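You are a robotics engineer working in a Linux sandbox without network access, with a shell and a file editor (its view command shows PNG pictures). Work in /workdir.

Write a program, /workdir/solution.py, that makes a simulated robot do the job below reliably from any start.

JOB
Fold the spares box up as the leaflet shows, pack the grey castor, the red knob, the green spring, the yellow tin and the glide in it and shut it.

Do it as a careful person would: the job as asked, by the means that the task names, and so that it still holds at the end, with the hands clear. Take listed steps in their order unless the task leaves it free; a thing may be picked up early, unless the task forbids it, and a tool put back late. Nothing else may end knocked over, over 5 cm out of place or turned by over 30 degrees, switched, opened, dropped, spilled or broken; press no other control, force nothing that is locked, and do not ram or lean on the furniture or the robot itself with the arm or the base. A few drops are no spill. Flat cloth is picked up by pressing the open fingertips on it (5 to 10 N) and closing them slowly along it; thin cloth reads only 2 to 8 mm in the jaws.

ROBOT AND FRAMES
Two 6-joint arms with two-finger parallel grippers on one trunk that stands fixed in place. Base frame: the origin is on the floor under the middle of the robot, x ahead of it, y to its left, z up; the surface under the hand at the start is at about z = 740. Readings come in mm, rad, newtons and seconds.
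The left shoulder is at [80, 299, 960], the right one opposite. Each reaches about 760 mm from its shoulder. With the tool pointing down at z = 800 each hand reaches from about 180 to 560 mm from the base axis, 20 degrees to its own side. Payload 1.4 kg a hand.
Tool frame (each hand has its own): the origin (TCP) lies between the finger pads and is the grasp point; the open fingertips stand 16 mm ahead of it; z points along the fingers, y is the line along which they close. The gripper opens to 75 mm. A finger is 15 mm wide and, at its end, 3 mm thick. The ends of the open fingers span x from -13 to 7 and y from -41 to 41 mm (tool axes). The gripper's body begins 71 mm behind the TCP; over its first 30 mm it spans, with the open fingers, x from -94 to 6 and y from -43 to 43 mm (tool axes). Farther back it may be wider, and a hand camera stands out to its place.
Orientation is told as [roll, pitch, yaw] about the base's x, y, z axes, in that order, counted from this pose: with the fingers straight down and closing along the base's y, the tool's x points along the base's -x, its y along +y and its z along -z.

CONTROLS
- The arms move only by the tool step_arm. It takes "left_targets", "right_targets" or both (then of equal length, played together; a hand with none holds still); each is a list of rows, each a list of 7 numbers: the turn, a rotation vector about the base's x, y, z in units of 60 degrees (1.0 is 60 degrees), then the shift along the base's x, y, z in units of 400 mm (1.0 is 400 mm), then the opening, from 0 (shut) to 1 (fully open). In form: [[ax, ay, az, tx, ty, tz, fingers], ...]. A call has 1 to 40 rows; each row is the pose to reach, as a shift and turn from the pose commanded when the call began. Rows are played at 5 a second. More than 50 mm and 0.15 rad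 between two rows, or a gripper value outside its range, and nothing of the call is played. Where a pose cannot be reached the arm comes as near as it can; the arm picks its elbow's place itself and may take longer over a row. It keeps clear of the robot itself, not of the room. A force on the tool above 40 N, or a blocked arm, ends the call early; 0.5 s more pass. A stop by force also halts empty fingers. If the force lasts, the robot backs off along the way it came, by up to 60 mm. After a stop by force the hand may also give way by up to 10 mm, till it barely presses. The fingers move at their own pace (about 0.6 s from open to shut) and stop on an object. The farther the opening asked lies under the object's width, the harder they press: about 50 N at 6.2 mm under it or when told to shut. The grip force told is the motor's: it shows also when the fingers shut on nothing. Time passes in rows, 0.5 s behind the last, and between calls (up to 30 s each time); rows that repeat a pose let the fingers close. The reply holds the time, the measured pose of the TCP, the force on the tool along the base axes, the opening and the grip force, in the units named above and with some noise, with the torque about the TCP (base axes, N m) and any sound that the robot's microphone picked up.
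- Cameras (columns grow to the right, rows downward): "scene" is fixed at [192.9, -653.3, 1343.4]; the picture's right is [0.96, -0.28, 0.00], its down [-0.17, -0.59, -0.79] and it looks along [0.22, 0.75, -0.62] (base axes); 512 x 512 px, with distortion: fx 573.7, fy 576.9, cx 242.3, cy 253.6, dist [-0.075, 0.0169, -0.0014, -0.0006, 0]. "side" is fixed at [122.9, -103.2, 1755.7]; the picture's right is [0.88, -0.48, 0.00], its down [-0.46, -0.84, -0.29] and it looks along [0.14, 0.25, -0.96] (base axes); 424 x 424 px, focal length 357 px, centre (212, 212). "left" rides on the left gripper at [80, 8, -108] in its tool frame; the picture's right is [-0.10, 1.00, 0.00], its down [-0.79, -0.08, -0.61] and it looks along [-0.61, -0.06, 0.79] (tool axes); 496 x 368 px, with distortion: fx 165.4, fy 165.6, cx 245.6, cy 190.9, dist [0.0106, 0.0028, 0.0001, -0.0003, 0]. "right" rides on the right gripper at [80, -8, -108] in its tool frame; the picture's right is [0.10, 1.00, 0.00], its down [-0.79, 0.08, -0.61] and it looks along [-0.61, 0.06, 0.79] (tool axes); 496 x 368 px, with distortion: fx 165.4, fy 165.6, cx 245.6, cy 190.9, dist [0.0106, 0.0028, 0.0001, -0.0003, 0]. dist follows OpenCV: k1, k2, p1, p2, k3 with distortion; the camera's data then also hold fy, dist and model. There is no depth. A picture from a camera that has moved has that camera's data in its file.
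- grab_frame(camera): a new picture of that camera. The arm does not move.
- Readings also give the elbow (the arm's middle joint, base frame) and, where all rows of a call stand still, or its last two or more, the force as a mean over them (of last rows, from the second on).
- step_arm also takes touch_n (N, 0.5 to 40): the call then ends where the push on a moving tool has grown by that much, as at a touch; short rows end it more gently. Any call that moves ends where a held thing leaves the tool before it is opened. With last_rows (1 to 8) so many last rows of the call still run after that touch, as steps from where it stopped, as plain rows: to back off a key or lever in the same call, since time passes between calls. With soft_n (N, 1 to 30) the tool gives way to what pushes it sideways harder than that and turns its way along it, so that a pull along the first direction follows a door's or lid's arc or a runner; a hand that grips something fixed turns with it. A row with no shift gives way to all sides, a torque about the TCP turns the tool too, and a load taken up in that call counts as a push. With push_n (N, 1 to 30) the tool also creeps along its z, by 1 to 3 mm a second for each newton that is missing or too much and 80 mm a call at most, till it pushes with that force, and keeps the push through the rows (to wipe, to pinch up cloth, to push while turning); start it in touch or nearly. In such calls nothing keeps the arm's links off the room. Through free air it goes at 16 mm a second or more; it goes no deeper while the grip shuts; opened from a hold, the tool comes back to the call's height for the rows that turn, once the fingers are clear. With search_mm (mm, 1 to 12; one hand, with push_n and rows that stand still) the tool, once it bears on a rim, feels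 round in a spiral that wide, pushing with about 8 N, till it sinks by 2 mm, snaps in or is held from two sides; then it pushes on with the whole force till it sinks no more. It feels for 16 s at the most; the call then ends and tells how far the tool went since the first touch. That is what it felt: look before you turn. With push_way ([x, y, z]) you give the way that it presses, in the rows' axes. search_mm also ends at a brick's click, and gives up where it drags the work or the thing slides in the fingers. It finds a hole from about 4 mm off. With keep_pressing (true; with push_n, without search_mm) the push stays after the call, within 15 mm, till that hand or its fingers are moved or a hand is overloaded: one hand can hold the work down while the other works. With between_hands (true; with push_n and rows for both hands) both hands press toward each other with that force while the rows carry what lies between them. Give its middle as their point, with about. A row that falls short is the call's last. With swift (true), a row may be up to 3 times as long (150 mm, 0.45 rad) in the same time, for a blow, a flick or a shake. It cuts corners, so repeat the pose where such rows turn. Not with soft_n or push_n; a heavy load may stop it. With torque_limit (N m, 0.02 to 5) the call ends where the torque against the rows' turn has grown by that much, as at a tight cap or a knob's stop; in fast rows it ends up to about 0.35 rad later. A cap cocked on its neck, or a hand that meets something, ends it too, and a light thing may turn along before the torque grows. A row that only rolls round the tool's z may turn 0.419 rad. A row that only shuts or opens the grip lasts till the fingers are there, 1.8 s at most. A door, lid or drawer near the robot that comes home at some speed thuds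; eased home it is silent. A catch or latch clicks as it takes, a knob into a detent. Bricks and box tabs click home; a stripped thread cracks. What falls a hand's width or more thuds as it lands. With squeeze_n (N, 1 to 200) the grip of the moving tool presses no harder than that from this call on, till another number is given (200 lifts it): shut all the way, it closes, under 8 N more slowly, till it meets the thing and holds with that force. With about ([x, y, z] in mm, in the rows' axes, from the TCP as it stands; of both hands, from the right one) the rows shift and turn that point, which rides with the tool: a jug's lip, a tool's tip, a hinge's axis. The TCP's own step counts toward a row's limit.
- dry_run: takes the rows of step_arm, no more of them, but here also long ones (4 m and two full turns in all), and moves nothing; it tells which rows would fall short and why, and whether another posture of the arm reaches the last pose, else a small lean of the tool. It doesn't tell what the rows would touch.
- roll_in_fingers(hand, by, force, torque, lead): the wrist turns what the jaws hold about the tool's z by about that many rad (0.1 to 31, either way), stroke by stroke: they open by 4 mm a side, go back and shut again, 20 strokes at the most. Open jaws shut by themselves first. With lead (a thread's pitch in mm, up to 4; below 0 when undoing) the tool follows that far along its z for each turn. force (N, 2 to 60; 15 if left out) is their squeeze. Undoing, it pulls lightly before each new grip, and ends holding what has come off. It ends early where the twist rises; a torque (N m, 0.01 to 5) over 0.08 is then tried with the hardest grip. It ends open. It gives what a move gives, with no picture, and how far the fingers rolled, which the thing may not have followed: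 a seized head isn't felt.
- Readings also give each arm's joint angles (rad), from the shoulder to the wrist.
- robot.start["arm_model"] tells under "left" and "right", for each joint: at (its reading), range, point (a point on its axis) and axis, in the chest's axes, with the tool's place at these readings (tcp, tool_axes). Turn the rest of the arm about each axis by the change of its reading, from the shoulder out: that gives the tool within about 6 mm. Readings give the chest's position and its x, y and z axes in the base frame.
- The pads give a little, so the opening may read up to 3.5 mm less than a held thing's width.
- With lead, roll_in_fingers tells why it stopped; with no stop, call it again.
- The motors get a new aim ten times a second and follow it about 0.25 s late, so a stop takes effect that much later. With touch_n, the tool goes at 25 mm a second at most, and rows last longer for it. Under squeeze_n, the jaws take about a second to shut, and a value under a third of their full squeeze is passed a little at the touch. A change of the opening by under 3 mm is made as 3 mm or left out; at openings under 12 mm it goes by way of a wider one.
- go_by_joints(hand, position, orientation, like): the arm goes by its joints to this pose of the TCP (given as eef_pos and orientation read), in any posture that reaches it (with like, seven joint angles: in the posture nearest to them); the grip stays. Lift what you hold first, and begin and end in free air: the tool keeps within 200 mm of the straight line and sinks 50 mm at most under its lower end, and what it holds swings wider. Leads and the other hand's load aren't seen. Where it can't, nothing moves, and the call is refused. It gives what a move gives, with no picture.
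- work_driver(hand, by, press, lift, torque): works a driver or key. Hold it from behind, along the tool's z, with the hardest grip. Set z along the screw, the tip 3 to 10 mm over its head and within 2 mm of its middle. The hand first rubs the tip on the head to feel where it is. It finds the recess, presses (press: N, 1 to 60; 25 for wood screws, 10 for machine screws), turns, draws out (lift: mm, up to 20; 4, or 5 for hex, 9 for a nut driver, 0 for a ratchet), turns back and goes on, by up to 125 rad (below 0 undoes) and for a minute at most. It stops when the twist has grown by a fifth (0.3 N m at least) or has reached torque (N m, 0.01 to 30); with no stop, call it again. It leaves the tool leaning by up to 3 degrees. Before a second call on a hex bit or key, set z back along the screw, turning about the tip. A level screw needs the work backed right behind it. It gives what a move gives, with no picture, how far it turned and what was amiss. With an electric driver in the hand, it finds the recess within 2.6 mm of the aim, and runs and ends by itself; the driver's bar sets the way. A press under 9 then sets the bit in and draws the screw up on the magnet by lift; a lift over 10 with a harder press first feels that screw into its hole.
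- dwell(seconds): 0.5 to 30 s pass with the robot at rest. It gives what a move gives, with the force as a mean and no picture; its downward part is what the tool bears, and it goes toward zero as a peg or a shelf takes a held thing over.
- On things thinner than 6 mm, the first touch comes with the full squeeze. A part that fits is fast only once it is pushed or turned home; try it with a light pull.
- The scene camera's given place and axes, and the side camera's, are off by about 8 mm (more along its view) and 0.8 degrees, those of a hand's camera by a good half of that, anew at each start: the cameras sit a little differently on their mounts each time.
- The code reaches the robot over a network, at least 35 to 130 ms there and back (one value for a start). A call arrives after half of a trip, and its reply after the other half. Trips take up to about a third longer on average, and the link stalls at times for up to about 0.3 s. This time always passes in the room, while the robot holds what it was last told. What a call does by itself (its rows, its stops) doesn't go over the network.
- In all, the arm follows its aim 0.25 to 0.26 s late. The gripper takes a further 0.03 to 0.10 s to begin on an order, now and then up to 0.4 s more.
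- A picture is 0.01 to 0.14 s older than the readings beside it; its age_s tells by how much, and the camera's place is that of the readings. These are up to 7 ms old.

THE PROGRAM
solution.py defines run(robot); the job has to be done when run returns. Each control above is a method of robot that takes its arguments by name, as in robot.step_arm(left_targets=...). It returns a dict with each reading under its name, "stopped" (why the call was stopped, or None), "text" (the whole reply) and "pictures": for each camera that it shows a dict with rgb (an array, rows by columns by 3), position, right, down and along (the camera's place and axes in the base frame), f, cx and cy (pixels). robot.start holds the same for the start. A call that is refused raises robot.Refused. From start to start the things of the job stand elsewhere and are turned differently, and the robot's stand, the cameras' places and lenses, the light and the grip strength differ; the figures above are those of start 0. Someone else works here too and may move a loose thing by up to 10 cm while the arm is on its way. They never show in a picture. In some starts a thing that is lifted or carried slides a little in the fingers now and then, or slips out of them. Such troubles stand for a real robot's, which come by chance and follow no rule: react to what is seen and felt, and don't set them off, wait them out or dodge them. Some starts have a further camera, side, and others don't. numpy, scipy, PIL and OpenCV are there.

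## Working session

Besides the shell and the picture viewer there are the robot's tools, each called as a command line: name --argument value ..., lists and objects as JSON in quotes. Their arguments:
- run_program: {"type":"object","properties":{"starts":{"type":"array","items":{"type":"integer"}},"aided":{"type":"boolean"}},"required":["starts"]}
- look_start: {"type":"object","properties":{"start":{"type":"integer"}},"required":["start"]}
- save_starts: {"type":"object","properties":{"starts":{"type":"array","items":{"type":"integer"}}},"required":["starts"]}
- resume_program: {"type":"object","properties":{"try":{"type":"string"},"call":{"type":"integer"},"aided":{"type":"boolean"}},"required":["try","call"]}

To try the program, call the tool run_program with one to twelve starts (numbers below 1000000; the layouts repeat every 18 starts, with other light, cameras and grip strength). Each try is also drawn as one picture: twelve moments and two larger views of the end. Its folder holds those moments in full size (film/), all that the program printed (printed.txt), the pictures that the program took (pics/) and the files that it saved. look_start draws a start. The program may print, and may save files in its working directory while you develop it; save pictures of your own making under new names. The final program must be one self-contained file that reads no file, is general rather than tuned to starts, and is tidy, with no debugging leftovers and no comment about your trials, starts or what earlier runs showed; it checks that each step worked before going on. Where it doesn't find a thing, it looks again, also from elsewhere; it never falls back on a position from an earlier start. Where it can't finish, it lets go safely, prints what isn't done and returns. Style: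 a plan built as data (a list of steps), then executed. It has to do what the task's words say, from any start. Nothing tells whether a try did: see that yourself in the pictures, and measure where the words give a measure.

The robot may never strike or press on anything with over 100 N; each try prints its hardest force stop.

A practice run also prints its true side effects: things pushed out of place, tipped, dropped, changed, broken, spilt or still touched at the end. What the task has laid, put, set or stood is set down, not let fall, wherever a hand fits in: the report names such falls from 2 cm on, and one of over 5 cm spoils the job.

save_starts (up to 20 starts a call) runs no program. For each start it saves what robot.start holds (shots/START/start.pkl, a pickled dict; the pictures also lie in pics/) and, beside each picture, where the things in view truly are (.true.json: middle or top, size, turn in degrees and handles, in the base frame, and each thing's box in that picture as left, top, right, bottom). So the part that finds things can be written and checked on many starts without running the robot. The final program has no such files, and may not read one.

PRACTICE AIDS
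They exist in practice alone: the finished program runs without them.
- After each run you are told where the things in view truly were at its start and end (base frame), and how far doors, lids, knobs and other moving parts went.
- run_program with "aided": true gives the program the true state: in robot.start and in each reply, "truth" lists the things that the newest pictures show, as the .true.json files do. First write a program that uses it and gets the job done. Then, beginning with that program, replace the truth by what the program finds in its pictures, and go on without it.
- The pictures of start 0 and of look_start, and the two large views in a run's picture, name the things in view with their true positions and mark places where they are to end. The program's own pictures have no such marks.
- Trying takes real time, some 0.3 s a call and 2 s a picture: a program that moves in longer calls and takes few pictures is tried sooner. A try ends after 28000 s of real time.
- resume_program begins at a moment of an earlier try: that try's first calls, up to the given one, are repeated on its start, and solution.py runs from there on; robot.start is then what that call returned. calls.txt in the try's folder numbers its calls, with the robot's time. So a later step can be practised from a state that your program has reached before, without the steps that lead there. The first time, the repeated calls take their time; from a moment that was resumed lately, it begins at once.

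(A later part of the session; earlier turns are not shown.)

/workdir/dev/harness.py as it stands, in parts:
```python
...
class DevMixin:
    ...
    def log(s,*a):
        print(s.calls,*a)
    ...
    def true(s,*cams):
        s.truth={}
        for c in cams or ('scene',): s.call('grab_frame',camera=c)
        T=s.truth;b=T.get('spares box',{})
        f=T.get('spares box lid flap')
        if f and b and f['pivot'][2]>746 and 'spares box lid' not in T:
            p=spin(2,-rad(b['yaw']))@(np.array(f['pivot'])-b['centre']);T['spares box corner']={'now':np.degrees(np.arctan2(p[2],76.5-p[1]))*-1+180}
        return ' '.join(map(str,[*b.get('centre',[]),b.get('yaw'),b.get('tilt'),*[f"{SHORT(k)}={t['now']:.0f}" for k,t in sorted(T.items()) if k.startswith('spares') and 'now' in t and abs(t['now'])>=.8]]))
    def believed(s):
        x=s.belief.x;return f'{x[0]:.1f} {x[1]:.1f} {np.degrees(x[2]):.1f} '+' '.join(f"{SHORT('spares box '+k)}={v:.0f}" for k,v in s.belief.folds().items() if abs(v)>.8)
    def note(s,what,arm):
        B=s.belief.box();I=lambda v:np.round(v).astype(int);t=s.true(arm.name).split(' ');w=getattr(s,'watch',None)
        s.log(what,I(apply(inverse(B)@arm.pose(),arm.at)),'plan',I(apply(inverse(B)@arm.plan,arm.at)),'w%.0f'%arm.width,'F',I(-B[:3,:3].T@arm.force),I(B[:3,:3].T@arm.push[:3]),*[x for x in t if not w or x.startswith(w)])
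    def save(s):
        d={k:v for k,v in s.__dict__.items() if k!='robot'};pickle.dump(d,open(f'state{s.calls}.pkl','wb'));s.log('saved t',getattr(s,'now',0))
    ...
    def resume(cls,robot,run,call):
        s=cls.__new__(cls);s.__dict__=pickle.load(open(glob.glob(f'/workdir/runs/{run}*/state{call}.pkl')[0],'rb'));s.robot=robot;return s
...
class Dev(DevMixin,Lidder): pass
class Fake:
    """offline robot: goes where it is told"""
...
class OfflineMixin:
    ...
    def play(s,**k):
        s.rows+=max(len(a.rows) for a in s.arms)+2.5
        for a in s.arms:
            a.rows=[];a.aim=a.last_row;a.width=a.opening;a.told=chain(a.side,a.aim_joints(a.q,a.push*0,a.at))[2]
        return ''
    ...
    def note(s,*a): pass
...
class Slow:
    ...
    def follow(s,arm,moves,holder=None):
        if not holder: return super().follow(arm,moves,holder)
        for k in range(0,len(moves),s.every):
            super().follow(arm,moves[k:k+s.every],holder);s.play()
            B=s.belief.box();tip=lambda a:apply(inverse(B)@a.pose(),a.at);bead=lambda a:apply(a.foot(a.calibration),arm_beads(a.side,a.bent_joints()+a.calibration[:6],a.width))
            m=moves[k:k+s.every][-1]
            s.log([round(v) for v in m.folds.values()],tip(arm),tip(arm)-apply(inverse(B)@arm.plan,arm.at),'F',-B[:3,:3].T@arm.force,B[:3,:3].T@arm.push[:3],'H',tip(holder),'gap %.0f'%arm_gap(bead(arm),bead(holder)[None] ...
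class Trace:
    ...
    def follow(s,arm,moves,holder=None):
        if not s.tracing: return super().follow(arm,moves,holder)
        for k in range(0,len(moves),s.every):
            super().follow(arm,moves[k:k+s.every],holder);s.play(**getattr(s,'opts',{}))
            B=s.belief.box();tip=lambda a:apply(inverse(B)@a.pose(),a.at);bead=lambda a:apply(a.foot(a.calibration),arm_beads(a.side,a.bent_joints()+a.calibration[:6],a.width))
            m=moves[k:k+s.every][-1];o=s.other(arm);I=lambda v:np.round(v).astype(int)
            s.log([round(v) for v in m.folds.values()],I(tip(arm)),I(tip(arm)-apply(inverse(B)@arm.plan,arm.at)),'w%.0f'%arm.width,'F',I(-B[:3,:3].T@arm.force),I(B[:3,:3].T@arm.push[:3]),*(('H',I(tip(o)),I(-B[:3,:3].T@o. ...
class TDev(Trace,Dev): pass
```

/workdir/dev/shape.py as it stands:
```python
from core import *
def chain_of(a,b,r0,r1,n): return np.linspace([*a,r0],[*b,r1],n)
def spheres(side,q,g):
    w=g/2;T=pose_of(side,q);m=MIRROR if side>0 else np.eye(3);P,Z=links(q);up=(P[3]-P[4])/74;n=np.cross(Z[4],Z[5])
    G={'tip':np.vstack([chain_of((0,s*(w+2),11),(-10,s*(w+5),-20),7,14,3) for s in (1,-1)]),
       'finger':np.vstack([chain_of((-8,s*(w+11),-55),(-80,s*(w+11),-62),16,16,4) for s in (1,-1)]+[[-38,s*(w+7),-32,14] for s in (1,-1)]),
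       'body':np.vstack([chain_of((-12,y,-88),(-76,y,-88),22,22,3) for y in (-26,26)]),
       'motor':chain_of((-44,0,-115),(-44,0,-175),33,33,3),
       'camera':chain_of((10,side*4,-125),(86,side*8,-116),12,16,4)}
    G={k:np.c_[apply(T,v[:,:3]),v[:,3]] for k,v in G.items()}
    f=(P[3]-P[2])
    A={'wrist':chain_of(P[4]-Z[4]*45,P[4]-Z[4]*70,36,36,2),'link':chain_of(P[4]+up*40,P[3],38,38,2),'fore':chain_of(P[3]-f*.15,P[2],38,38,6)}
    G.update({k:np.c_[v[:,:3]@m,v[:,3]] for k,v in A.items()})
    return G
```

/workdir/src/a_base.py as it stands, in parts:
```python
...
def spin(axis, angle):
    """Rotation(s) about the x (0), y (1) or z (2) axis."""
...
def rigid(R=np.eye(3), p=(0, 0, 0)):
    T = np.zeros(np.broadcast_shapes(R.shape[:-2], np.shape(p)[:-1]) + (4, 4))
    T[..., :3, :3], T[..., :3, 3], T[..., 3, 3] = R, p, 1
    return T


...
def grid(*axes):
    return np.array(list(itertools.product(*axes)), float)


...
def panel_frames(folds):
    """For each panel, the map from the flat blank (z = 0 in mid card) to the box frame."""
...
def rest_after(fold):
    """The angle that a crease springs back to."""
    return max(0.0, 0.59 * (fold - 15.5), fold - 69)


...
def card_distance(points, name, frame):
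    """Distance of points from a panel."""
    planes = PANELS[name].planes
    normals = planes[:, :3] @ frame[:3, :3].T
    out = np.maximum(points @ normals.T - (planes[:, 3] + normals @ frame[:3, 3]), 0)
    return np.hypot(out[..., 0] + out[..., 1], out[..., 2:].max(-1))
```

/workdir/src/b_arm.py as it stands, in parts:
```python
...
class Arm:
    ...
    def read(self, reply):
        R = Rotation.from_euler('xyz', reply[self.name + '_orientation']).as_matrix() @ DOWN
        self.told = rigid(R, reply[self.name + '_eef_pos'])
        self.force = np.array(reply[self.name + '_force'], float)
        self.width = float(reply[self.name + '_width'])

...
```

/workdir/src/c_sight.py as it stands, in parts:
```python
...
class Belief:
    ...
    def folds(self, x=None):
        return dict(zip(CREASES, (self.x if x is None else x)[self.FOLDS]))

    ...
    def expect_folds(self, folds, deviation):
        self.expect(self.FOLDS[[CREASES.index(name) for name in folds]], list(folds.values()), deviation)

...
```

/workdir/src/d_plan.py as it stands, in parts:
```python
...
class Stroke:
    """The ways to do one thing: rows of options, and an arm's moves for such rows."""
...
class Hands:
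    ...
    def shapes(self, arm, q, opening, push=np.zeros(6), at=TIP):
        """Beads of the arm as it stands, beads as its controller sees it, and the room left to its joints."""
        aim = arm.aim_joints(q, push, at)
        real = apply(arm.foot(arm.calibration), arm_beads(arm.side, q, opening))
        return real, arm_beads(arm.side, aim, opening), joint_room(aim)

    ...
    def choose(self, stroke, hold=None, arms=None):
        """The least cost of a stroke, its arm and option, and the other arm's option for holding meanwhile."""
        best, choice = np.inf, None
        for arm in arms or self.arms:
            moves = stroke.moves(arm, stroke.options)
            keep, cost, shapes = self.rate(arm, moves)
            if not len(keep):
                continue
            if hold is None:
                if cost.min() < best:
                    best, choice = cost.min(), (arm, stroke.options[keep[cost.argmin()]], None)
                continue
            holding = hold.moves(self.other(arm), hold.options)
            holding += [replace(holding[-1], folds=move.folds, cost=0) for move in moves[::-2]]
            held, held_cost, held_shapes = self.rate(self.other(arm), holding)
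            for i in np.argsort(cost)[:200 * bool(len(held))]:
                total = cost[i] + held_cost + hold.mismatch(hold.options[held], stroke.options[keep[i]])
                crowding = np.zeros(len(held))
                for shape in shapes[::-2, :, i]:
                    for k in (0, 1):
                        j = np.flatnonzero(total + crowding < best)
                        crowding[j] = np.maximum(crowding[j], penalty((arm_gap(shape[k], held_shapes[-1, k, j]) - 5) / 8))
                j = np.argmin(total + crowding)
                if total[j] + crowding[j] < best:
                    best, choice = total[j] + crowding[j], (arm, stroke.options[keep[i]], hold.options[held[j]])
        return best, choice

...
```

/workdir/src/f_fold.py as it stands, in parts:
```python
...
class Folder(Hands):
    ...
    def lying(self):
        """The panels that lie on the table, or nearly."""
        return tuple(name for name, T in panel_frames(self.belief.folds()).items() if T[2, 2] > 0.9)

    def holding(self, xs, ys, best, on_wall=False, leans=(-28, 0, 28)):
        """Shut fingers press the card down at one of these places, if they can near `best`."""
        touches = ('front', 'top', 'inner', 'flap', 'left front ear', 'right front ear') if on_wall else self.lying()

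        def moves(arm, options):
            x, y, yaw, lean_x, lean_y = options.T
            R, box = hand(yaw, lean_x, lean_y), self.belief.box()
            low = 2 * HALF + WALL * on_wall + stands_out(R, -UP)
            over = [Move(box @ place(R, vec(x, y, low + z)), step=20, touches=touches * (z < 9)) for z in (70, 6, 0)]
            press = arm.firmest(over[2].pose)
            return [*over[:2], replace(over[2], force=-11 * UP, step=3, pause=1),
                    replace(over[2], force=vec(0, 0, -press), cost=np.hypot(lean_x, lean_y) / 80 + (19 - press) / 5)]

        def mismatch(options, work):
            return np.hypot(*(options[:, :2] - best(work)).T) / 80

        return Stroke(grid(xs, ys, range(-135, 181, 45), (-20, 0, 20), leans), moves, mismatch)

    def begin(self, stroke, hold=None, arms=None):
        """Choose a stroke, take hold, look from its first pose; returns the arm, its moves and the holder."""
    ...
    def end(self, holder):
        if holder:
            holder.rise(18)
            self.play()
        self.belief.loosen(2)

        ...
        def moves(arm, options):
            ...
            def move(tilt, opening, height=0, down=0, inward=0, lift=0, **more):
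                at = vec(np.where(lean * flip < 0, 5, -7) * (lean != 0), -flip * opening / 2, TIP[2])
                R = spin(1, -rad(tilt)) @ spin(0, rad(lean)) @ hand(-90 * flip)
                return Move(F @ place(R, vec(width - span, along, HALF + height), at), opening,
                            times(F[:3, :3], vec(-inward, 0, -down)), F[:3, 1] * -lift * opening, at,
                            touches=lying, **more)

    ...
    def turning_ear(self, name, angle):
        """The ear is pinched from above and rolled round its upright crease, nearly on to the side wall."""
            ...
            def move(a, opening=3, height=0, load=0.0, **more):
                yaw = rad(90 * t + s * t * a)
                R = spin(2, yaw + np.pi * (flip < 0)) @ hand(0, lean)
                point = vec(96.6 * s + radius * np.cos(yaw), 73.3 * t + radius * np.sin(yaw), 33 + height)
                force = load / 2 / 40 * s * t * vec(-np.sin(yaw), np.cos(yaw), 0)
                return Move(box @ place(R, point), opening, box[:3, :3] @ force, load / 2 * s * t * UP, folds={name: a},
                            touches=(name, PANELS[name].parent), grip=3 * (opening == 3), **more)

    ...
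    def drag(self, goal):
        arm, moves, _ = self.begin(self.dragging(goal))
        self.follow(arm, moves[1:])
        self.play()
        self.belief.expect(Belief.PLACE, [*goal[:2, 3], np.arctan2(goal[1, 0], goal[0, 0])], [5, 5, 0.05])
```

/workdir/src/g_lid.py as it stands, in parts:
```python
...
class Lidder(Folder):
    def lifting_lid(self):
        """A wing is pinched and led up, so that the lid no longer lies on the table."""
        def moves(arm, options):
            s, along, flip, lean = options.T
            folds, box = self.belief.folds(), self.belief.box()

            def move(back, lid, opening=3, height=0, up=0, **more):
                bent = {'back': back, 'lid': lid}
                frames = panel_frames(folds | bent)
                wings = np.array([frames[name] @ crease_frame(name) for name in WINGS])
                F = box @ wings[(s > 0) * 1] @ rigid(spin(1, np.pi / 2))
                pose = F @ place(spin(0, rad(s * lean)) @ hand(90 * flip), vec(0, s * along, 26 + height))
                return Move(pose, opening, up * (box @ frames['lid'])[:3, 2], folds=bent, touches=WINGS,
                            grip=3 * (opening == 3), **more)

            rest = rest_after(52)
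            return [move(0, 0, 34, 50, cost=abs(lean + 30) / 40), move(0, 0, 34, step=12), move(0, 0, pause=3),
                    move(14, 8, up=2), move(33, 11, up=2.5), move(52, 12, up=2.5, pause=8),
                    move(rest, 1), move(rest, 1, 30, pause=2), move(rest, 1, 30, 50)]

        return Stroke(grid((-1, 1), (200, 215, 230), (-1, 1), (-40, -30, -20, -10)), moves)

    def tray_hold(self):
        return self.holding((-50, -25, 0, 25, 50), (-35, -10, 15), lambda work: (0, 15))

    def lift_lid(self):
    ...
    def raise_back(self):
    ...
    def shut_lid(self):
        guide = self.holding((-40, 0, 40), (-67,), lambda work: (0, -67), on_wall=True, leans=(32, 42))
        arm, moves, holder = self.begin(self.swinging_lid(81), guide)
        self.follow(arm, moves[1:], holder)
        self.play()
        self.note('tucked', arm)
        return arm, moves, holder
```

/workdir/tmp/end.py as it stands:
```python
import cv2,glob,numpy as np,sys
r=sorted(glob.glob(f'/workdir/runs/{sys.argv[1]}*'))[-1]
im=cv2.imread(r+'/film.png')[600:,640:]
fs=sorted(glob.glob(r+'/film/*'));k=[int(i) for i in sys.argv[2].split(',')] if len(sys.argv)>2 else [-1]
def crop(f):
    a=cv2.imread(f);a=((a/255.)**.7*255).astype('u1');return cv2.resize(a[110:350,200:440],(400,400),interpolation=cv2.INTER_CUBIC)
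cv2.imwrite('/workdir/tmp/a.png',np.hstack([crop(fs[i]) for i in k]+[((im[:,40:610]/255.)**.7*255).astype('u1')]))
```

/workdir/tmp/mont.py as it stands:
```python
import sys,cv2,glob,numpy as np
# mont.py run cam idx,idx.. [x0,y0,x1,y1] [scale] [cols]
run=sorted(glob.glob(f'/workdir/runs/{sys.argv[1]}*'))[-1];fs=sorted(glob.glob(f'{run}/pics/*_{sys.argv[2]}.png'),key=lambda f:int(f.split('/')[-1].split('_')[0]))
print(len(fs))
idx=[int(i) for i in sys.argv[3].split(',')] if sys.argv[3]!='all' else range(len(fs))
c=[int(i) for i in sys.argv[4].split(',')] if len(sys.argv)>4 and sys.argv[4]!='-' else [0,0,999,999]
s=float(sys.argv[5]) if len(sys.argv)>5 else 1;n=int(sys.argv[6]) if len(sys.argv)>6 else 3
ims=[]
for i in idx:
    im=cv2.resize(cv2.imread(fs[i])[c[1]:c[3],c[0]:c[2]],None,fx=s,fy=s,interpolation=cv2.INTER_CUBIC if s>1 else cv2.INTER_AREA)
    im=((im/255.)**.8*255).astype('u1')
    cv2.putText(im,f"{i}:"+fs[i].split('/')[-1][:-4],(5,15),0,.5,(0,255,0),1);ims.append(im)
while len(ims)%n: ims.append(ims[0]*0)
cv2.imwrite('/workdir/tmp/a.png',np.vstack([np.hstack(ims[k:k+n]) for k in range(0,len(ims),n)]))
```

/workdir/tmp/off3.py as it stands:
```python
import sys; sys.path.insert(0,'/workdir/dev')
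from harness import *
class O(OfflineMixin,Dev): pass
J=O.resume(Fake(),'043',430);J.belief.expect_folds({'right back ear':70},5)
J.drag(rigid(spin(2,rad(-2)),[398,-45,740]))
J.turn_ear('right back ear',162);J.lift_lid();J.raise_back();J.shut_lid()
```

```bash
cd /workdir; cat tmp/dry.py | head -40; tail -4 runs/046_start4/calls.txt | cut -c1-300; python tmp/end.py 046 -3,-1
```

```text
import sys;sys.path.insert(0,'dev')
from shape import *
import re,collections
D=pickle.load(open('runs/019_start13/dry.pkl','rb'))
def dist(gl,gr,A,B):
    qa,qb=joints_of(1,A),joints_of(-1,B)
    if qa is None or qb is None: return None
    Sa,Sb=spheres(1,qa,gl),spheres(-1,qb,gr)
    return min(((np.linalg.norm(a[:,None,:3]-b[None,:,:3],axis=2)-a[:,None,3]-b[None,:,3]).min(),'-'.join(sorted((i,j)))) for i,a in Sa.items() for j,b in Sb.items())
S=collections.defaultdict(list);S2=collections.defaultdict(list)
for gl,gr,A,B,t in D:
    m=re.findall(r'\(row (\d+): the arm would meet the (other arm|robot.s body); short by ([\d.]+)',t)
    if not m: continue
    k=min(int(x[0]) for x in m)-1
    if k<1: continue
    if B is not None:
        a,b=dist(gl,gr,A[k-1],B[k-1]),dist(gl,gr,A[k],B[k])
        if a and b: S[b[1]].append((round(a[0]),round(b[0])))
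    else:
        T=A[k].copy();T[0,3]+=min(10,float(m[0][2]));q=joints_of(1,T)
        if q is None: continue
        def sd(v):
            e=np.c_[v[:,0]-155,abs(v[:,2]-824)-29];return (np.linalg.norm(np.maximum(e,0),axis=1)+np.minimum(e.max(1),0)-v[:,3]).min()
        d,n=min((sd(v),n) for n,v in spheres(1,q,gl).items());S2[n].append((round(d),round(T[1,3])))
for k,v in S.items(): v=np.array(v);print(k,len(v),'free min',np.sort(v[:,0])[:4],'blocked max',np.sort(v[:,1])[-4:])
for k,v in S2.items(): print(k,sorted(v))
451 668.1 s step_arm
452 673.2 s step_arm
453 673.3 s grab_frame
454 678.5 s step_arm
```

View /workdir/tmp/a.png

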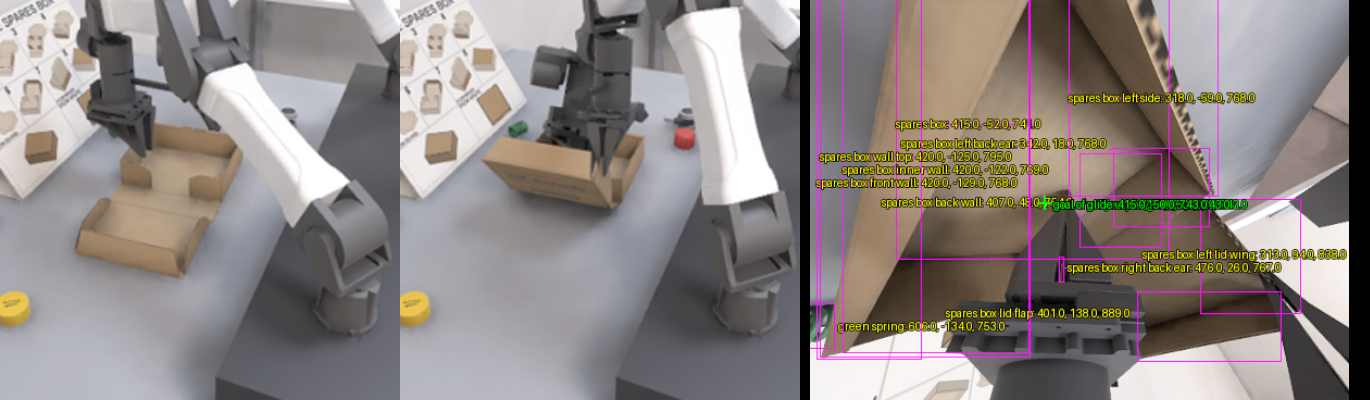

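```bash
cd /workdir; python - <<'E'
s=open('src/d_plan.py').read()
s=s.replace("for move in moves[::-2]]","for move in moves if move.folds]")
s=s.replace("for shape in shapes[::-2, :, i]:","for shape in shapes[::-1, :, i]:")
open('src/d_plan.py','w').write(s)
s=open('src/f_fold.py').read()
s=s.replace("""        return Stroke(grid(xs, ys, range(-135, 181, 45), (-20, 0, 20), leans), moves, mismatch)
""","""        options, frames = grid(xs, ys, range(-135, 181, 45), (-20, 0, 20), leans), panel_frames(self.belief.folds())
        off_card = np.min([card_distance(options[:, :3] * [1, 1, 0], name, frames[name]) for name in self.lying()], 0)
        return Stroke(options[off_card < 4], moves, mismatch)
""")
open('src/f_fold.py','w').write(s)
E
python tmp/off3.py
```

```text
430 choose 0.0 ('right', array([ 0.,  0., -1.,  0.]), None) 0.1s
430 choose 4.18 ('right', array([44., -1., 16.]), array([  0., 165.,   0.,   0., -28.])) 1.1s
430 choose 2.97 ('left', array([ -1., 215.,   1., -40.]), array([ 25., -10.,   0.,   0.,  28.])) 0.4s
430 choose 2.12 ('left', array([  0., -30., -30.,   0.]), array([-25., -10.,   0.,   0.,  28.])) 0.5s
430 choose 1.19 ('left', array([  0., -60., -42.,   0.]), array([  0., -67.,   0.,   0.,  42.])) 0.4s
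```

resume_program --try "043_start4" --call 430 --aided true

```text
start 4: the program crashed; ended at 653 s after 17 calls; force stops 0; side effects: none; picture: runs/047_start4/film.png
truly, at the start (base frame, mm): spares box middle [380.0, -38.0, 741.0], turned 2.0 degrees; grey castor middle [300.0, -300.0, 760.0], turned -85.0 degrees; spares box inside top [380.0, -37.0, 743.0], turned 2.0 degrees; red knob middle [263.0, -222.0, 756.0], turned -17.0 degrees; green spring middle [606.0, -134.0, 753.0], turned 162.0 degrees; yellow tin middle [490.0, 369.0, 751.0], turned 37.0 degrees; glide middle [667.0, 225.0, 760.0], turned 63.0 degrees; spares box wall top middle [386.0, -171.0, 741.0], turned to -0.0 degrees (shut 90.0, open 0.0); spares box front wall middle [384.0, -142.0, 741.0], turned to -0.0 degrees (shut 90.0, open 0.0); spares box inner wall middle [387.0, -201.0, 741.0], turned to -0.0 degrees (shut 90.0, open 0.0); spares box left front ear middle [262.0, -146.0, 741.0], turned to -0.0 degrees (shut 90.0, open 0.0); grey castor wheels middle [277.0, -302.0, 760.0], turned to -0.0 degrees (shut 0.0, open 360.0); spares box right front ear middle [507.0, -136.0, 741.0], turned to -0.0 degrees (shut 90.0, open 0.0); spares box left side middle [257.0, -43.0, 741.0], turned to 0.0 degrees (shut 90.0, open 0.0); spares box left lid wing middle [260.0, 162.0, 741.0], turned to 0.0 degrees (shut 90.0, open 0.0); spares box lid middle [373.0, 163.0, 741.0], turned to 0.0 degrees (shut 90.0, open 0.0)
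truly, at the end (base frame, mm): spares box middle [399.0, -44.0, 742.0], turned -2.0 degrees; grey castor middle [300.0, -300.0, 760.0], turned -85.0 degrees; spares box inside top [399.0, -42.0, 743.0], turned -2.0 degrees; red knob middle [263.0, -222.0, 756.0], turned -17.0 degrees; green spring middle [606.0, -134.0, 753.0], turned 162.0 degrees; yellow tin middle [490.0, 369.0, 751.0], turned 37.0 degrees; glide middle [667.0, 225.0, 760.0], turned 63.0 degrees; spares box lid middle [408.0, 157.0, 741.0], turned to 0.0 degrees (shut 90.0, open 0.0); spares box right back ear middle [473.0, 38.0, 768.0], turned to 67.5 degrees (shut 90.0, open 0.0); spares box back wall middle [404.0, 60.0, 742.0], turned to -0.1 degrees (shut 90.0, open 0.0); spares box left lid wing middle [317.0, 165.0, 762.0], turned to 91.1 degrees (shut 90.0, open 0.0); spares box lid flap middle [411.0, 224.0, 763.0], turned to 101.3 degrees (shut 90.0, open 0.0); spares box right lid wing middle [496.0, 157.0, 761.0], turned to 101.5 degrees (shut 90.0, open 0.0); spares box right side middle [496.0, -48.0, 768.0], turned to 89.3 degrees (shut 90.0, open 0.0); spares box left back ear middle [335.0, 34.0, 768.0], turned to 87.0 degrees (shut 90.0, open 0.0); spares box wall top middle [396.0, -117.0, 795.0], turned to 81.6 degrees (shut 90.0, open 0.0)
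truly, parts that move: spares box wall top turns from 90 (shut) to 0 (open) degrees: -0 at the start, -0 to 81.6 on the way, 81.6 at the end; spares box front wall turns from 90 (shut) to 0 (open) degrees: -0 at the start, -0 to 89.5 on the way, 89.5 at the end; spares box inner wall turns from 90 (shut) to 0 (open) degrees: -0 at the start, -0 to 97.5 on the way, 97.5 at the end; spares box left front ear turns from 90 (shut) to 0 (open) degrees: -0 at the start, -0 to -0 on the way, -0 at the end; grey castor wheels turns from 0 (shut) to 360 (open) degrees: -0 at the start, -0 to -0 on the way, -0 at the end; spares box right front ear turns from 90 (shut) to 0 (open) degrees: -0 at the start, -0 to -0 on the way, -0 at the end; spares box left side turns from 90 (shut) to 0 (open) degrees: 0 at the start, 0 to 90 on the way, 89.9 at the end; spares box left lid wing turns from 90 (shut) to 0 (open) degrees: 0 at the start, 0 to 91.2 on the way, 91.1 at the end
430 422.4 -39.1 -5.2 front=90 top=80 inner=100 flap=103 Rside=90 Rbe=93 Rfe=87 Rwing=102 Lside=92 Lbe=94 Lfe=93 Lwing=97
431 422.0 -38.0 742.0 -5.0 0 Lbe=87 Lwing=91 Lside=90 flap=101 Rbe=70 Rwing=102 Rside=89
431 choose 0.0 ('right', array([ 0.,  0., -1.,  0.]), None) 0.1s
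435 choose 3.99 ('right', array([44., -1., 16.]), array([  0., 165.,   0.,   0., -28.])) 1.1s
442 turned [94 29 36] plan [83 31 33] w0 F [ 4  2 -1] [ 2 -1  0] flap=101
447 399.0 -44.0 742.0 -2.0 0 Lbe=87 Lwing=91 flap=101 Rbe=68 Rwing=102 Rside=89 wall top=82
447 saved t 652.4
447 choose inf None 0.4s
Traceback (most recent call last):
  File "solution.py", line 7, in run
    J.lift_lid();J.log(J.true('right','left','scene'));J.save()
    ~~~~~~~~~~^^
  File "/workdir/src/g_lid.py", line 31, in lift_lid
    arm, moves, holder = self.begin(self.lifting_lid(), self.tray_hold())
                         ~~~~~~~~~~^^^^^^^^^^^^^^^^^^^^^^^^^^^^^^^^^^^^^^
  File "/workdir/src/f_fold.py", line 73, in begin
    raise Trouble('no room for the hands')
a_base.Trouble: no room for the hands
```

```bash
cd /workdir; ls runs/047_start4/*.jpg; python - <<'E'
import sys; sys.path.insert(0,'/workdir/dev')
from harness import *
J=Dev.resume(Fake(),'047',447);print(J.believed());print(np.sqrt(np.diag(J.belief.P))[:20])
fs=sorted(glob.glob('runs/047_start4/v*.jpg'))
cv2.imwrite('tmp/a.png',np.hstack([cv2.resize(cv2.imread(f),None,fx=.7,fy=.7) for f in fs]))
E
```

```text
runs/047_start4/v434.jpg
runs/047_start4/v440.jpg
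391.3 -45.4 -2.1 front=91 top=80 inner=100 flap=103 Rside=90 Rbe=93 Rfe=87 Rwing=102 Lside=92 Lbe=94 Lfe=93 Lwing=97
[3.1 3.2 0.  0.7 1.  1.  0.1 0.2 6.  0.5 8.  0.5 0.5 0.4 7.9 8.  5.6 0.  0.  0. ]
```

View /workdir/tmp/a.png

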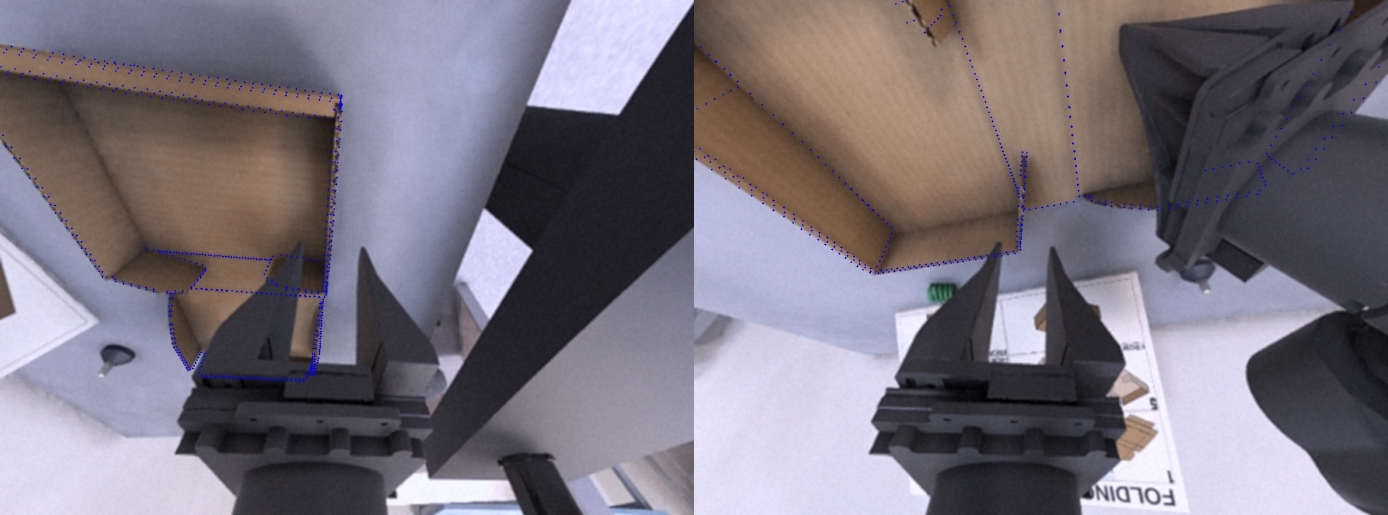

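```bash
cd /workdir; cat > solution.py <<'E'
import sys; sys.path.insert(0,'/workdir/dev')
from harness import *
def run(robot):
    J=TDev.resume(robot,'043',430)
    J.belief.expect_folds({'right back ear':70},5);J.drag(rigid(spin(2,rad(-2)),[398,-45,740]))
    hold = J.holding((-50, 0, 50), (-165, -105, -40, 0, 40, 105, 165), lambda work: (0, 0))
    arm, moves, holder = J.begin(J.turning_ear('right back ear', 162), hold);J.log(J.believed());J.save()
    J.tracing=True;J.cam=None
    J.follow(arm,moves[:9])
E
```

```text
(no output)
```

resume_program --try "043_start4" --call 430 --aided true

```text
start 4: the program ran to its end; ended at 646 s after 19 calls; force stops 0; side effects: spares pack lid is still touched; spares pack right back ear is still touched; picture: runs/048_start4/film.png
truly, at the start (base frame, mm): spares box middle [380.0, -38.0, 741.0], turned 2.0 degrees; grey castor middle [300.0, -300.0, 760.0], turned -85.0 degrees; spares box inside top [380.0, -37.0, 743.0], turned 2.0 degrees; red knob middle [263.0, -222.0, 756.0], turned -17.0 degrees; green spring middle [606.0, -134.0, 753.0], turned 162.0 degrees; yellow tin middle [490.0, 369.0, 751.0], turned 37.0 degrees; glide middle [667.0, 225.0, 760.0], turned 63.0 degrees; spares box wall top middle [386.0, -171.0, 741.0], turned to -0.0 degrees (shut 90.0, open 0.0); spares box front wall middle [384.0, -142.0, 741.0], turned to -0.0 degrees (shut 90.0, open 0.0); spares box inner wall middle [387.0, -201.0, 741.0], turned to -0.0 degrees (shut 90.0, open 0.0); spares box left front ear middle [262.0, -146.0, 741.0], turned to -0.0 degrees (shut 90.0, open 0.0); grey castor wheels middle [277.0, -302.0, 760.0], turned to -0.0 degrees (shut 0.0, open 360.0); spares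 box right front ear middle [507.0, -136.0, 741.0], turned to -0.0 degrees (shut 90.0, open 0.0); spares box left side middle [257.0, -43.0, 741.0], turned to 0.0 degrees (shut 90.0, open 0.0); spares box left lid wing middle [260.0, 162.0, 741.0], turned to 0.0 degrees (shut 90.0, open 0.0); spares box lid middle [373.0, 163.0, 741.0], turned to 0.0 degrees (shut 90.0, open 0.0)
truly, at the end (base frame, mm): spares box middle [399.0, -44.0, 745.0], turned -2.0 degrees; grey castor middle [300.0, -300.0, 760.0], turned -85.0 degrees; spares box inside top [399.0, -42.0, 746.0], turned -2.0 degrees; red knob middle [263.0, -222.0, 756.0], turned -17.0 degrees; green spring middle [606.0, -134.0, 753.0], turned 162.0 degrees; yellow tin middle [490.0, 369.0, 751.0], turned 37.0 degrees; glide middle [667.0, 225.0, 760.0], turned 63.0 degrees; spares box lid middle [407.0, 158.0, 741.0], turned to 0.7 degrees (shut 90.0, open 0.0); spares box right back ear middle [479.0, 4.0, 770.0], turned to 141.4 degrees (shut 90.0, open 0.0); spares box right side middle [496.0, -47.0, 771.0], turned to 89.1 degrees (shut 90.0, open 0.0); spares box back wall middle [403.0, 60.0, 742.0], turned to 1.3 degrees (shut 90.0, open 0.0); spares box left lid wing middle [316.0, 165.0, 762.0], turned to 91.1 degrees (shut 90.0, open 0.0); spares box lid flap middle [410.0, 224.0, 763.0], turned to 101.3 degrees (shut 90.0, open 0.0); spares box right lid wing middle [495.0, 157.0, 761.0], turned to 101.6 degrees (shut 90.0, open 0.0); spares box inner wall middle [396.0, -112.0, 775.0], turned to 97.5 degrees (shut 90.0, open 0.0); spares box left back ear middle [335.0, 35.0, 769.0], turned to 87.0 degrees (shut 90.0, open 0.0)
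truly, parts that move: spares box wall top turns from 90 (shut) to 0 (open) degrees: -0 at the start, -0 to 81.6 on the way, 81.6 at the end; spares box front wall turns from 90 (shut) to 0 (open) degrees: -0 at the start, -0 to 89.5 on the way, 89.5 at the end; spares box inner wall turns from 90 (shut) to 0 (open) degrees: -0 at the start, -0 to 97.5 on the way, 97.5 at the end; spares box left front ear turns from 90 (shut) to 0 (open) degrees: -0 at the start, -0 to -0 on the way, -0 at the end; grey castor wheels turns from 0 (shut) to 360 (open) degrees: -0 at the start, -0 to -0 on the way, -0 at the end; spares box right front ear turns from 90 (shut) to 0 (open) degrees: -0 at the start, -0 to -0 on the way, -0 at the end; spares box left side turns from 90 (shut) to 0 (open) degrees: 0 at the start, 0 to 90 on the way, 89.9 at the end; spares box left lid wing turns from 90 (shut) to 0 (open) degrees: 0 at the start, 0 to 91.2 on the way, 91.1 at the end
430 choose 0.0 ('right', array([ 0.,  0., -1.,  0.]), None) 0.1s
434 choose 3.96 ('right', array([44., -1., 16.]), array([  0., 165.,   0.,   0., -28.])) 1.1s
439 396.4 -43.3 1.2 front=90 top=80 inner=100 flap=103 Rside=90 Rbe=71 Rfe=87 Rwing=102 Lside=92 Lbe=94 Lfe=93 Lwing=97
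439 saved t 637.0
441 [71] [51 85 29] [-4 -2 -4] w30 F [3 2 0] [0 0 0] H [  5 162   7] [  0   0 -18] g26 399 -44 742 -2 0 Lbe=87 Lwing=91 Lside=90 flap=101 Rbe=70 Rwing=102 Rside=89
443 [82] [49 75 29] [-4 -4 -4] w2 F [-5 -7  1] [0 0 0] H [  5 162   7] [  0  -1 -18] g39 399 -44 742 -2 1 inner=98 Lbe=87 Lwing=91 flap=101 Rbe=85 Rwing=102 Rside=89
445 [105] [50 53 29] [-4 -9 -4] w2 F [ 0 -1  0] [ 0 -1  0] H [  5 162   7] [  0   0 -17] g58 399 -44 744 -2 2 back=2 inner=98 Lbe=87 Lwing=91 flap=101 Rbe=108 Rwing=102 Rside=89
447 [128] [59 33 30] [ -2 -13  -3] w2 F [-6 -4  0] [ 1 -1  0] H [  5 162   7] [ -1   0 -18] g65 399 -44 744 -2 2 back=2 inner=98 Lbe=87 Lwing=91 flap=101 Rbe=130 Rwing=102 Rside=89
449 [139] [67 25 30] [ -1 -15  -3] w2 F [10  6 -1] [ 1 -1  0] H [  5 161   7] [ -1  -1 -17] g70 399 -44 745 -2 2 back=1 inner=98 Lbe=87 Lwing=91 flap=101 Rbe=141 Rwing=102 Rside=89
```

```bash
cd /workdir; python tmp/mont.py 048 right -8,-7,-6,-5,-3,-1 140,60,360,260 2 3
```

```text
7Traceback (most recent call last):
  File "/workdir/tmp/mont.py", line 10, in <module>
    im=cv2.resize(cv2.imread(fs[i])[c[1]:c[3],c[0]:c[2]],None,fx=s,fy=s,interpolation=cv2.INTER_CUBIC if s>1 else cv2.INTER_AREA)
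                             ~~^^^
IndexError: list index out of range
```

View /workdir/tmp/a.png

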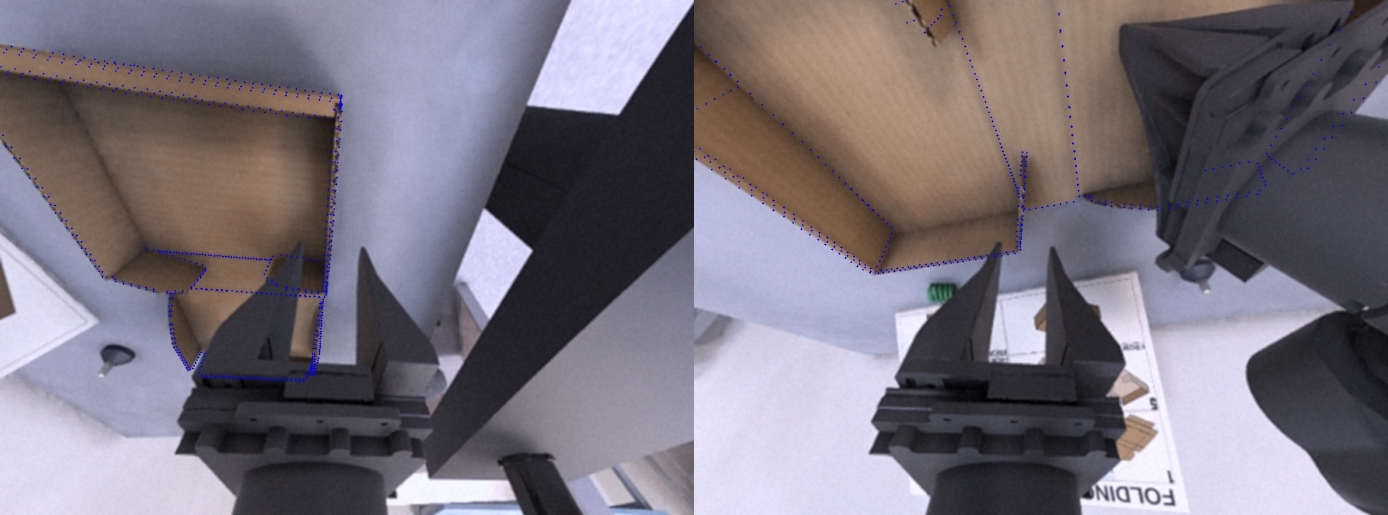

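```bash
cd /workdir; python - <<'E'
s=open('src/g_lid.py').read()
s=s.replace("s, along, flip, lean = options.T\n","s, along, flip, lean, slip = options.T\n")
s=s.replace("spin(0, rad(s * lean))","spin(0, rad(s * (lean - slip * (back + lid))))")
s=s.replace("cost=abs(lean + 30) / 40)","cost=abs(lean + 30) / 40 + slip)")
s=s.replace("(200, 215, 230), (-1, 1), (-40, -30, -20, -10))","(190, 205, 220), (-1, 1), (-40, -30, -20, -10), (0, 0.25, 0.5))")
open('src/g_lid.py','w').write(s)
E
cat > solution.py <<'E'
import sys; sys.path.insert(0,'/workdir/dev')
from harness import *
def run(robot):
    J=TDev.resume(robot,'048',439);arm,holder=J.arms[1],J.arms[0]
    moves=J.turning_ear('right back ear',162).moves(arm,np.array([42.,-1,16]))
    J.follow(arm,moves[1:3]);J.play();J.follow(arm,moves[3:-4]);J.play();J.note('turned',arm);J.follow(arm,moves[-4:]);J.play();J.end(holder)
    J.belief.expect_folds({'right back ear':90},3)
    J.log(J.true('right','left','scene'));J.save()
    J.lift_lid();J.log(J.true('right','left','scene'));J.save()
    J.raise_back();J.log(J.true('right','left','scene'));J.save()
    J.shut_lid();J.log(J.true('right','left','scene'));J.save()
E
cat > tmp/off3.py <<'E'
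import sys; sys.path.insert(0,'/workdir/dev')
from harness import *
class O(OfflineMixin,Dev): pass
J=O.resume(Fake(),'047',447)
J.lift_lid();J.raise_back();J.shut_lid()
E
python tmp/off3.py
```

```text
447 choose 1.6 ('left', array([ -1. , 190. ,   1. , -30. ,   0.5]), array([  0.,  15.,  90., -20.,  28.])) 0.7s
447 choose inf None 0.5sTraceback (most recent call last):
  File "/workdir/tmp/off3.py", line 5, in <module>
    J.lift_lid();J.raise_back();J.shut_lid()
                 ~~~~~~~~~~~~^^
  File "/workdir/src/g_lid.py", line 59, in raise_back
    arm, moves, holder = self.begin(self.swinging_lid(36), self.tray_hold())
                         ~~~~~~~~~~^^^^^^^^^^^^^^^^^^^^^^^^^^^^^^^^^^^^^^^^^
  File "/workdir/src/f_fold.py", line 73, in begin
    raise Trouble('no room for the hands')
a_base.Trouble: no room for the hands
```

resume_program --try "048_start4" --call 439 --aided true

```text
start 4: the program ran to its end; ended at 715 s after 42 calls; force stops 0; side effects: spares pack roll is still touched; picture: runs/049_start4/film.png
truly, at the start (base frame, mm): spares box middle [380.0, -38.0, 741.0], turned 2.0 degrees; grey castor middle [300.0, -300.0, 760.0], turned -85.0 degrees; spares box inside top [380.0, -37.0, 743.0], turned 2.0 degrees; red knob middle [263.0, -222.0, 756.0], turned -17.0 degrees; green spring middle [606.0, -134.0, 753.0], turned 162.0 degrees; yellow tin middle [490.0, 369.0, 751.0], turned 37.0 degrees; glide middle [667.0, 225.0, 760.0], turned 63.0 degrees; spares box wall top middle [386.0, -171.0, 741.0], turned to -0.0 degrees (shut 90.0, open 0.0); spares box front wall middle [384.0, -142.0, 741.0], turned to -0.0 degrees (shut 90.0, open 0.0); spares box inner wall middle [387.0, -201.0, 741.0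], turned to -0.0 degrees (shut 90.0, open 0.0); spares box left front ear middle [262.0, -146.0, 741.0], turned to -0.0 degrees (shut 90.0, open 0.0); grey castor wheels middle [277.0, -302.0, 760.0], turned to -0.0 degrees (shut 0.0, open 360.0); spares box right front ear middle [507.0, -136.0, 741.0], turned to -0.0 degrees (shut 90.0, open 0.0); spares box left side middle [257.0, -43.0, 741.0], turned to 0.0 degrees (shut 90.0, open 0.0); spares box left lid wing middle [260.0, 162.0, 741.0], turned to 0.0 degrees (shut 90.0, open 0.0); spares box lid middle [373.0, 163.0, 741.0], turned to 0.0 degrees (shut 90.0, open 0.0)
truly, at the end (base frame, mm): spares box middle [393.0, -42.0, 741.0], turned 1.0 degrees; grey castor middle [300.0, -300.0, 760.0], turned -85.0 degrees; spares box inside top [393.0, -41.0, 743.0], turned 1.0 degrees; red knob middle [263.0, -222.0, 756.0], turned -17.0 degrees; green spring middle [606.0, -134.0, 753.0], turned 162.0 degrees; yellow tin middle [490.0, 369.0, 751.0], turned 37.0 degrees; glide middle [667.0, 225.0, 760.0], turned 63.0 degrees; spares box wall top middle [394.0, -115.0, 794.0], turned to 89.3 degrees (shut 90.0, open 0.0); spares box front wall middle [395.0, -119.0, 768.0], turned to 90.5 degrees (shut 90.0, open 0.0); spares box inner wall middle [394.0, -111.0, 768.0], turned to 89.9 degrees (shut 90.0, open 0.0); spares box left front ear middle [327.0, -117.0, 768.0], turned to 90.1 degrees (shut 90.0, open 0.0); spares box left side middle [296.0, -45.0, 768.0], turned to 89.9 degrees (shut 90.0, open 0.0); spares box right side middle [489.0, -40.0, 768.0], turned to 89.2 degrees (shut 90.0, open 0.0); spares box left back ear middle [323.0, 31.0, 768.0], turned to 87.3 degrees (shut 90.0, open 0.0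); spares box right back ear middle [458.0, 30.0, 768.0], turned to 94.6 degrees (shut 90.0, open 0.0); spares box back wall middle [390.0, 59.0, 751.0], turned to 20.4 degrees (shut 90.0, open 0.0)
truly, parts that move: spares box wall top turns from 90 (shut) to 0 (open) degrees: -0 at the start, -0 to 89.3 on the way, 89.3 at the end; spares box front wall turns from 90 (shut) to 0 (open) degrees: -0 at the start, -0 to 90.5 on the way, 90.5 at the end; spares box inner wall turns from 90 (shut) to 0 (open) degrees: -0 at the start, -0 to 97.5 on the way, 89.9 at the end; spares box left front ear turns from 90 (shut) to 0 (open) degrees: -0 at the start, -0 to 90.1 on the way, 90.1 at the end; grey castor wheels turns from 0 (shut) to 360 (open) degrees: -0 at the start, -0 to -0 on the way, -0 at the end; spares box right front ear turns from 90 (shut) to 0 (open) degrees: -0 at the start, -0 to -0 on the way, -0 at the end; spares box left side turns from 90 (shut) to 0 (open) degrees: 0 at the start, 0 to 90 on the way, 89.9 at the end; spares box left lid wing turns from 90 (shut) to 0 (open) degrees: 0 at the start, 0 to 95.8 on the way, 91.2 at the end
442 turned [84 16 29] plan [84 33 33] w2 F [6 4 0] [ 2 -1  0] flap=101
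447 399.0 -44.0 742.0 -2.0 0 Lbe=87 Lwing=91 flap=101 Rbe=95 Rwing=102 Rside=89 wall top=82
447 saved t 652.6
447 choose 1.63 ('left', array([ -1. , 190. ,   1. , -30. ,   0.5]), array([  0., -10.,  45.,   0.,  28.])) 0.7s
454 lifted [-97 133 101] plan [-89 112 109] w2 F [ 3 -7  7] [ 0 -2  1]
459 393.0 -42.0 741.0 2.0 0 front=90 inner=98 Lbe=87 Lfe=90 Lwing=91 Lside=90 lid=-10 Rbe=95 Rside=89 wall top=82
459 saved t 674.7
459 choose 2.11 ('left', array([  0., -60., -42.,   0.]), array([-25., -10.,   0.,   0.,  28.])) 0.6s
466 back up [ -3   6 147] plan [  0  10 150] w0 F [ 3 -3  0] [ 0 -3 -2]
471 393.0 -42.0 741.0 2.0 0 back=20 front=90 inner=98 Lbe=87 Lfe=90 Lside=90 Rbe=95 Rside=89 wall top=82
471 saved t 700.5
471 choose 1.19 ('left', array([  0., -60., -42.,   0.]), array([  0., -67.,   0.,   0.,  42.])) 0.5s
478 tucked [ -7 -30  61] plan [  0 -37  77] w0 F [ 3 -3 -1] [ 0 -1 -4]
481 393.0 -42.0 741.0 1.0 0 back=20 front=90 inner=90 Lbe=87 Lfe=90 Lside=90 Rbe=95 Rside=89 wall top=89
481 saved t 714.5
```

```bash
cd /workdir; cat > solution.py <<'E'
import sys; sys.path.insert(0,'/workdir/dev')
from harness import *
def run(robot):
    J=TDev.resume(robot,'049',447)
    arm, moves, holder = J.begin(J.lifting_lid(), J.tray_hold())
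    J.follow(arm, moves[1:3], holder);J.play(squeeze_n=10)
    J.follow(arm, moves[3:-3], holder);J.play();J.note('lifted', arm)
    J.follow(arm, moves[-3:], holder);J.play();J.end(holder)
    J.belief.expect_folds({'back': rest_after(52), 'lid': 1}, 5)
    J.log(J.true('right','left','scene'));J.save()
    J.raise_back();J.log(J.true('right','left','scene'));J.save()
    J.shut_lid();J.log(J.true('right','left','scene'));J.save()
E
```

```text
(no output)
```

resume_program --try "049_start4" --call 447 --aided true

```text
start 4: the program ran to its end; ended at 718 s after 35 calls; force stops 0; side effects: spares pack roll is still touched; picture: runs/050_start4/film.png
truly, at the start (base frame, mm): spares box middle [380.0, -38.0, 741.0], turned 2.0 degrees; grey castor middle [300.0, -300.0, 760.0], turned -85.0 degrees; spares box inside top [380.0, -37.0, 743.0], turned 2.0 degrees; red knob middle [263.0, -222.0, 756.0], turned -17.0 degrees; green spring middle [606.0, -134.0, 753.0], turned 162.0 degrees; yellow tin middle [490.0, 369.0, 751.0], turned 37.0 degrees; glide middle [667.0, 225.0, 760.0], turned 63.0 degrees; spares box wall top middle [386.0, -171.0, 741.0], turned to -0.0 degrees (shut 90.0, open 0.0); spares box front wall middle [384.0, -142.0, 741.0], turned to -0.0 degrees (shut 90.0, open 0.0); spares box inner wall middle [387.0, -201.0, 741.0], turned to -0.0 degrees (shut 90.0, open 0.0); spares box left front ear middle [262.0, -146.0, 741.0], turned to -0.0 degrees (shut 90.0, open 0.0); grey castor wheels middle [277.0, -302.0, 760.0], turned to -0.0 degrees (shut 0.0, open 360.0); spares box right front ear middle [507.0, -136.0, 741.0], turned to -0.0 degrees (shut 90.0, open 0.0); spares box left side middle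 [257.0, -43.0, 741.0], turned to 0.0 degrees (shut 90.0, open 0.0); spares box left lid wing middle [260.0, 162.0, 741.0], turned to 0.0 degrees (shut 90.0, open 0.0); spares box lid middle [373.0, 163.0, 741.0], turned to 0.0 degrees (shut 90.0, open 0.0)
truly, at the end (base frame, mm): spares box middle [397.0, -42.0, 741.0], turned -1.0 degrees; grey castor middle [300.0, -300.0, 760.0], turned -85.0 degrees; spares box inside top [397.0, -41.0, 743.0], turned -1.0 degrees; red knob middle [263.0, -222.0, 756.0], turned -17.0 degrees; green spring middle [606.0, -134.0, 753.0], turned 162.0 degrees; yellow tin middle [490.0, 369.0, 751.0], turned 37.0 degrees; glide middle [667.0, 225.0, 760.0], turned 63.0 degrees; spares box wall top middle [395.0, -115.0, 794.0], turned to 90.0 degrees (shut 90.0, open 0.0); spares box front wall middle [395.0, -119.0, 768.0], turned to 90.5 degrees (shut 90.0, open 0.0); spares box inner wall middle [395.0, -111.0, 768.0], turned to 89.2 degrees (shut 90.0, open 0.0); spares box left front ear middle [328.0, -114.0, 768.0], turned to 90.1 degrees (shut 90.0, open 0.0); spares box left side middle [300.0, -40.0, 768.0], turned to 89.9 degrees (shut 90.0, open 0.0); spares box right side middle [494.0, -44.0, 768.0], turned to 89.3 degrees (shut 90.0, open 0.0); spares box left back ear middle [331.0, 34.0, 768.0], turned to 87.3 degrees (shut 90.0, open 0.0); spares box right back ear middle [466.0, 27.0, 768.0], turned to 94.6 degrees (shut 90.0, open 0.0); spares box back wall middle [399.0, 59.0, 750.0], turned to 19.4 degrees (shut 90.0, open 0.0)
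truly, parts that move: spares box wall top turns from 90 (shut) to 0 (open) degrees: -0 at the start, -0 to 90 on the way, 90 at the end; spares box front wall turns from 90 (shut) to 0 (open) degrees: -0 at the start, -0 to 90.5 on the way, 90.5 at the end; spares box inner wall turns from 90 (shut) to 0 (open) degrees: -0 at the start, -0 to 97.5 on the way, 89.2 at the end; spares box left front ear turns from 90 (shut) to 0 (open) degrees: -0 at the start, -0 to 90.1 on the way, 90.1 at the end; grey castor wheels turns from 0 (shut) to 360 (open) degrees: -0 at the start, -0 to -0 on the way, -0 at the end; spares box right front ear turns from 90 (shut) to 0 (open) degrees: -0 at the start, -0 to -0 on the way, -0 at the end; spares box left side turns from 90 (shut) to 0 (open) degrees: 0 at the start, 0 to 89.9 on the way, 89.9 at the end; spares box left lid wing turns from 90 (shut) to 0 (open) degrees: 0 at the start, 0 to 96.4 on the way, 91.2 at the end
447 choose 1.63 ('left', array([ -1. , 190. ,   1. , -30. ,   0.5]), array([  0., -10.,  45.,   0.,  28.])) 0.7s
455 lifted [-87 113 107] plan [-89 112 109] w3 F [ 1 -5  3] [ 0 -2  1]
460 397.0 -42.0 741.0 -1.0 0 back=20 front=90 inner=98 Lbe=87 Lfe=90 Lwing=91 Lside=90 Rbe=95 Rside=89 wall top=82
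460 saved t 677.1
460 choose 2.11 ('left', array([  0., -60., -42.,   0.]), array([-25., -10.,   0.,   0.,  28.])) 0.5s
467 back up [ -4   6 146] plan [  0  10 150] w0 F [ 3 -1 -1] [ 0 -3 -2]
472 397.0 -43.0 741.0 -1.0 0 back=19 front=90 inner=97 Lbe=87 Lfe=90 Lside=90 Rbe=95 Rside=89 wall top=82
472 saved t 703.0
472 choose 1.19 ('left', array([  0., -60., -42.,   0.]), array([  0., -67.,   0.,   0.,  42.])) 0.4s
479 tucked [ -3 -30  64] plan [  0 -37  77] w0 F [ 1 -1 -2] [ 0 -1 -4]
482 397.0 -42.0 741.0 -1.0 0 back=19 front=90 inner=89 Lbe=87 Lfe=90 Lside=90 Rbe=95 Rside=89 wall top=90
482 saved t 717.0
```

```bash
cd /workdir; python tmp/end.py 050 -4,-1
```

```text
(no output)
```

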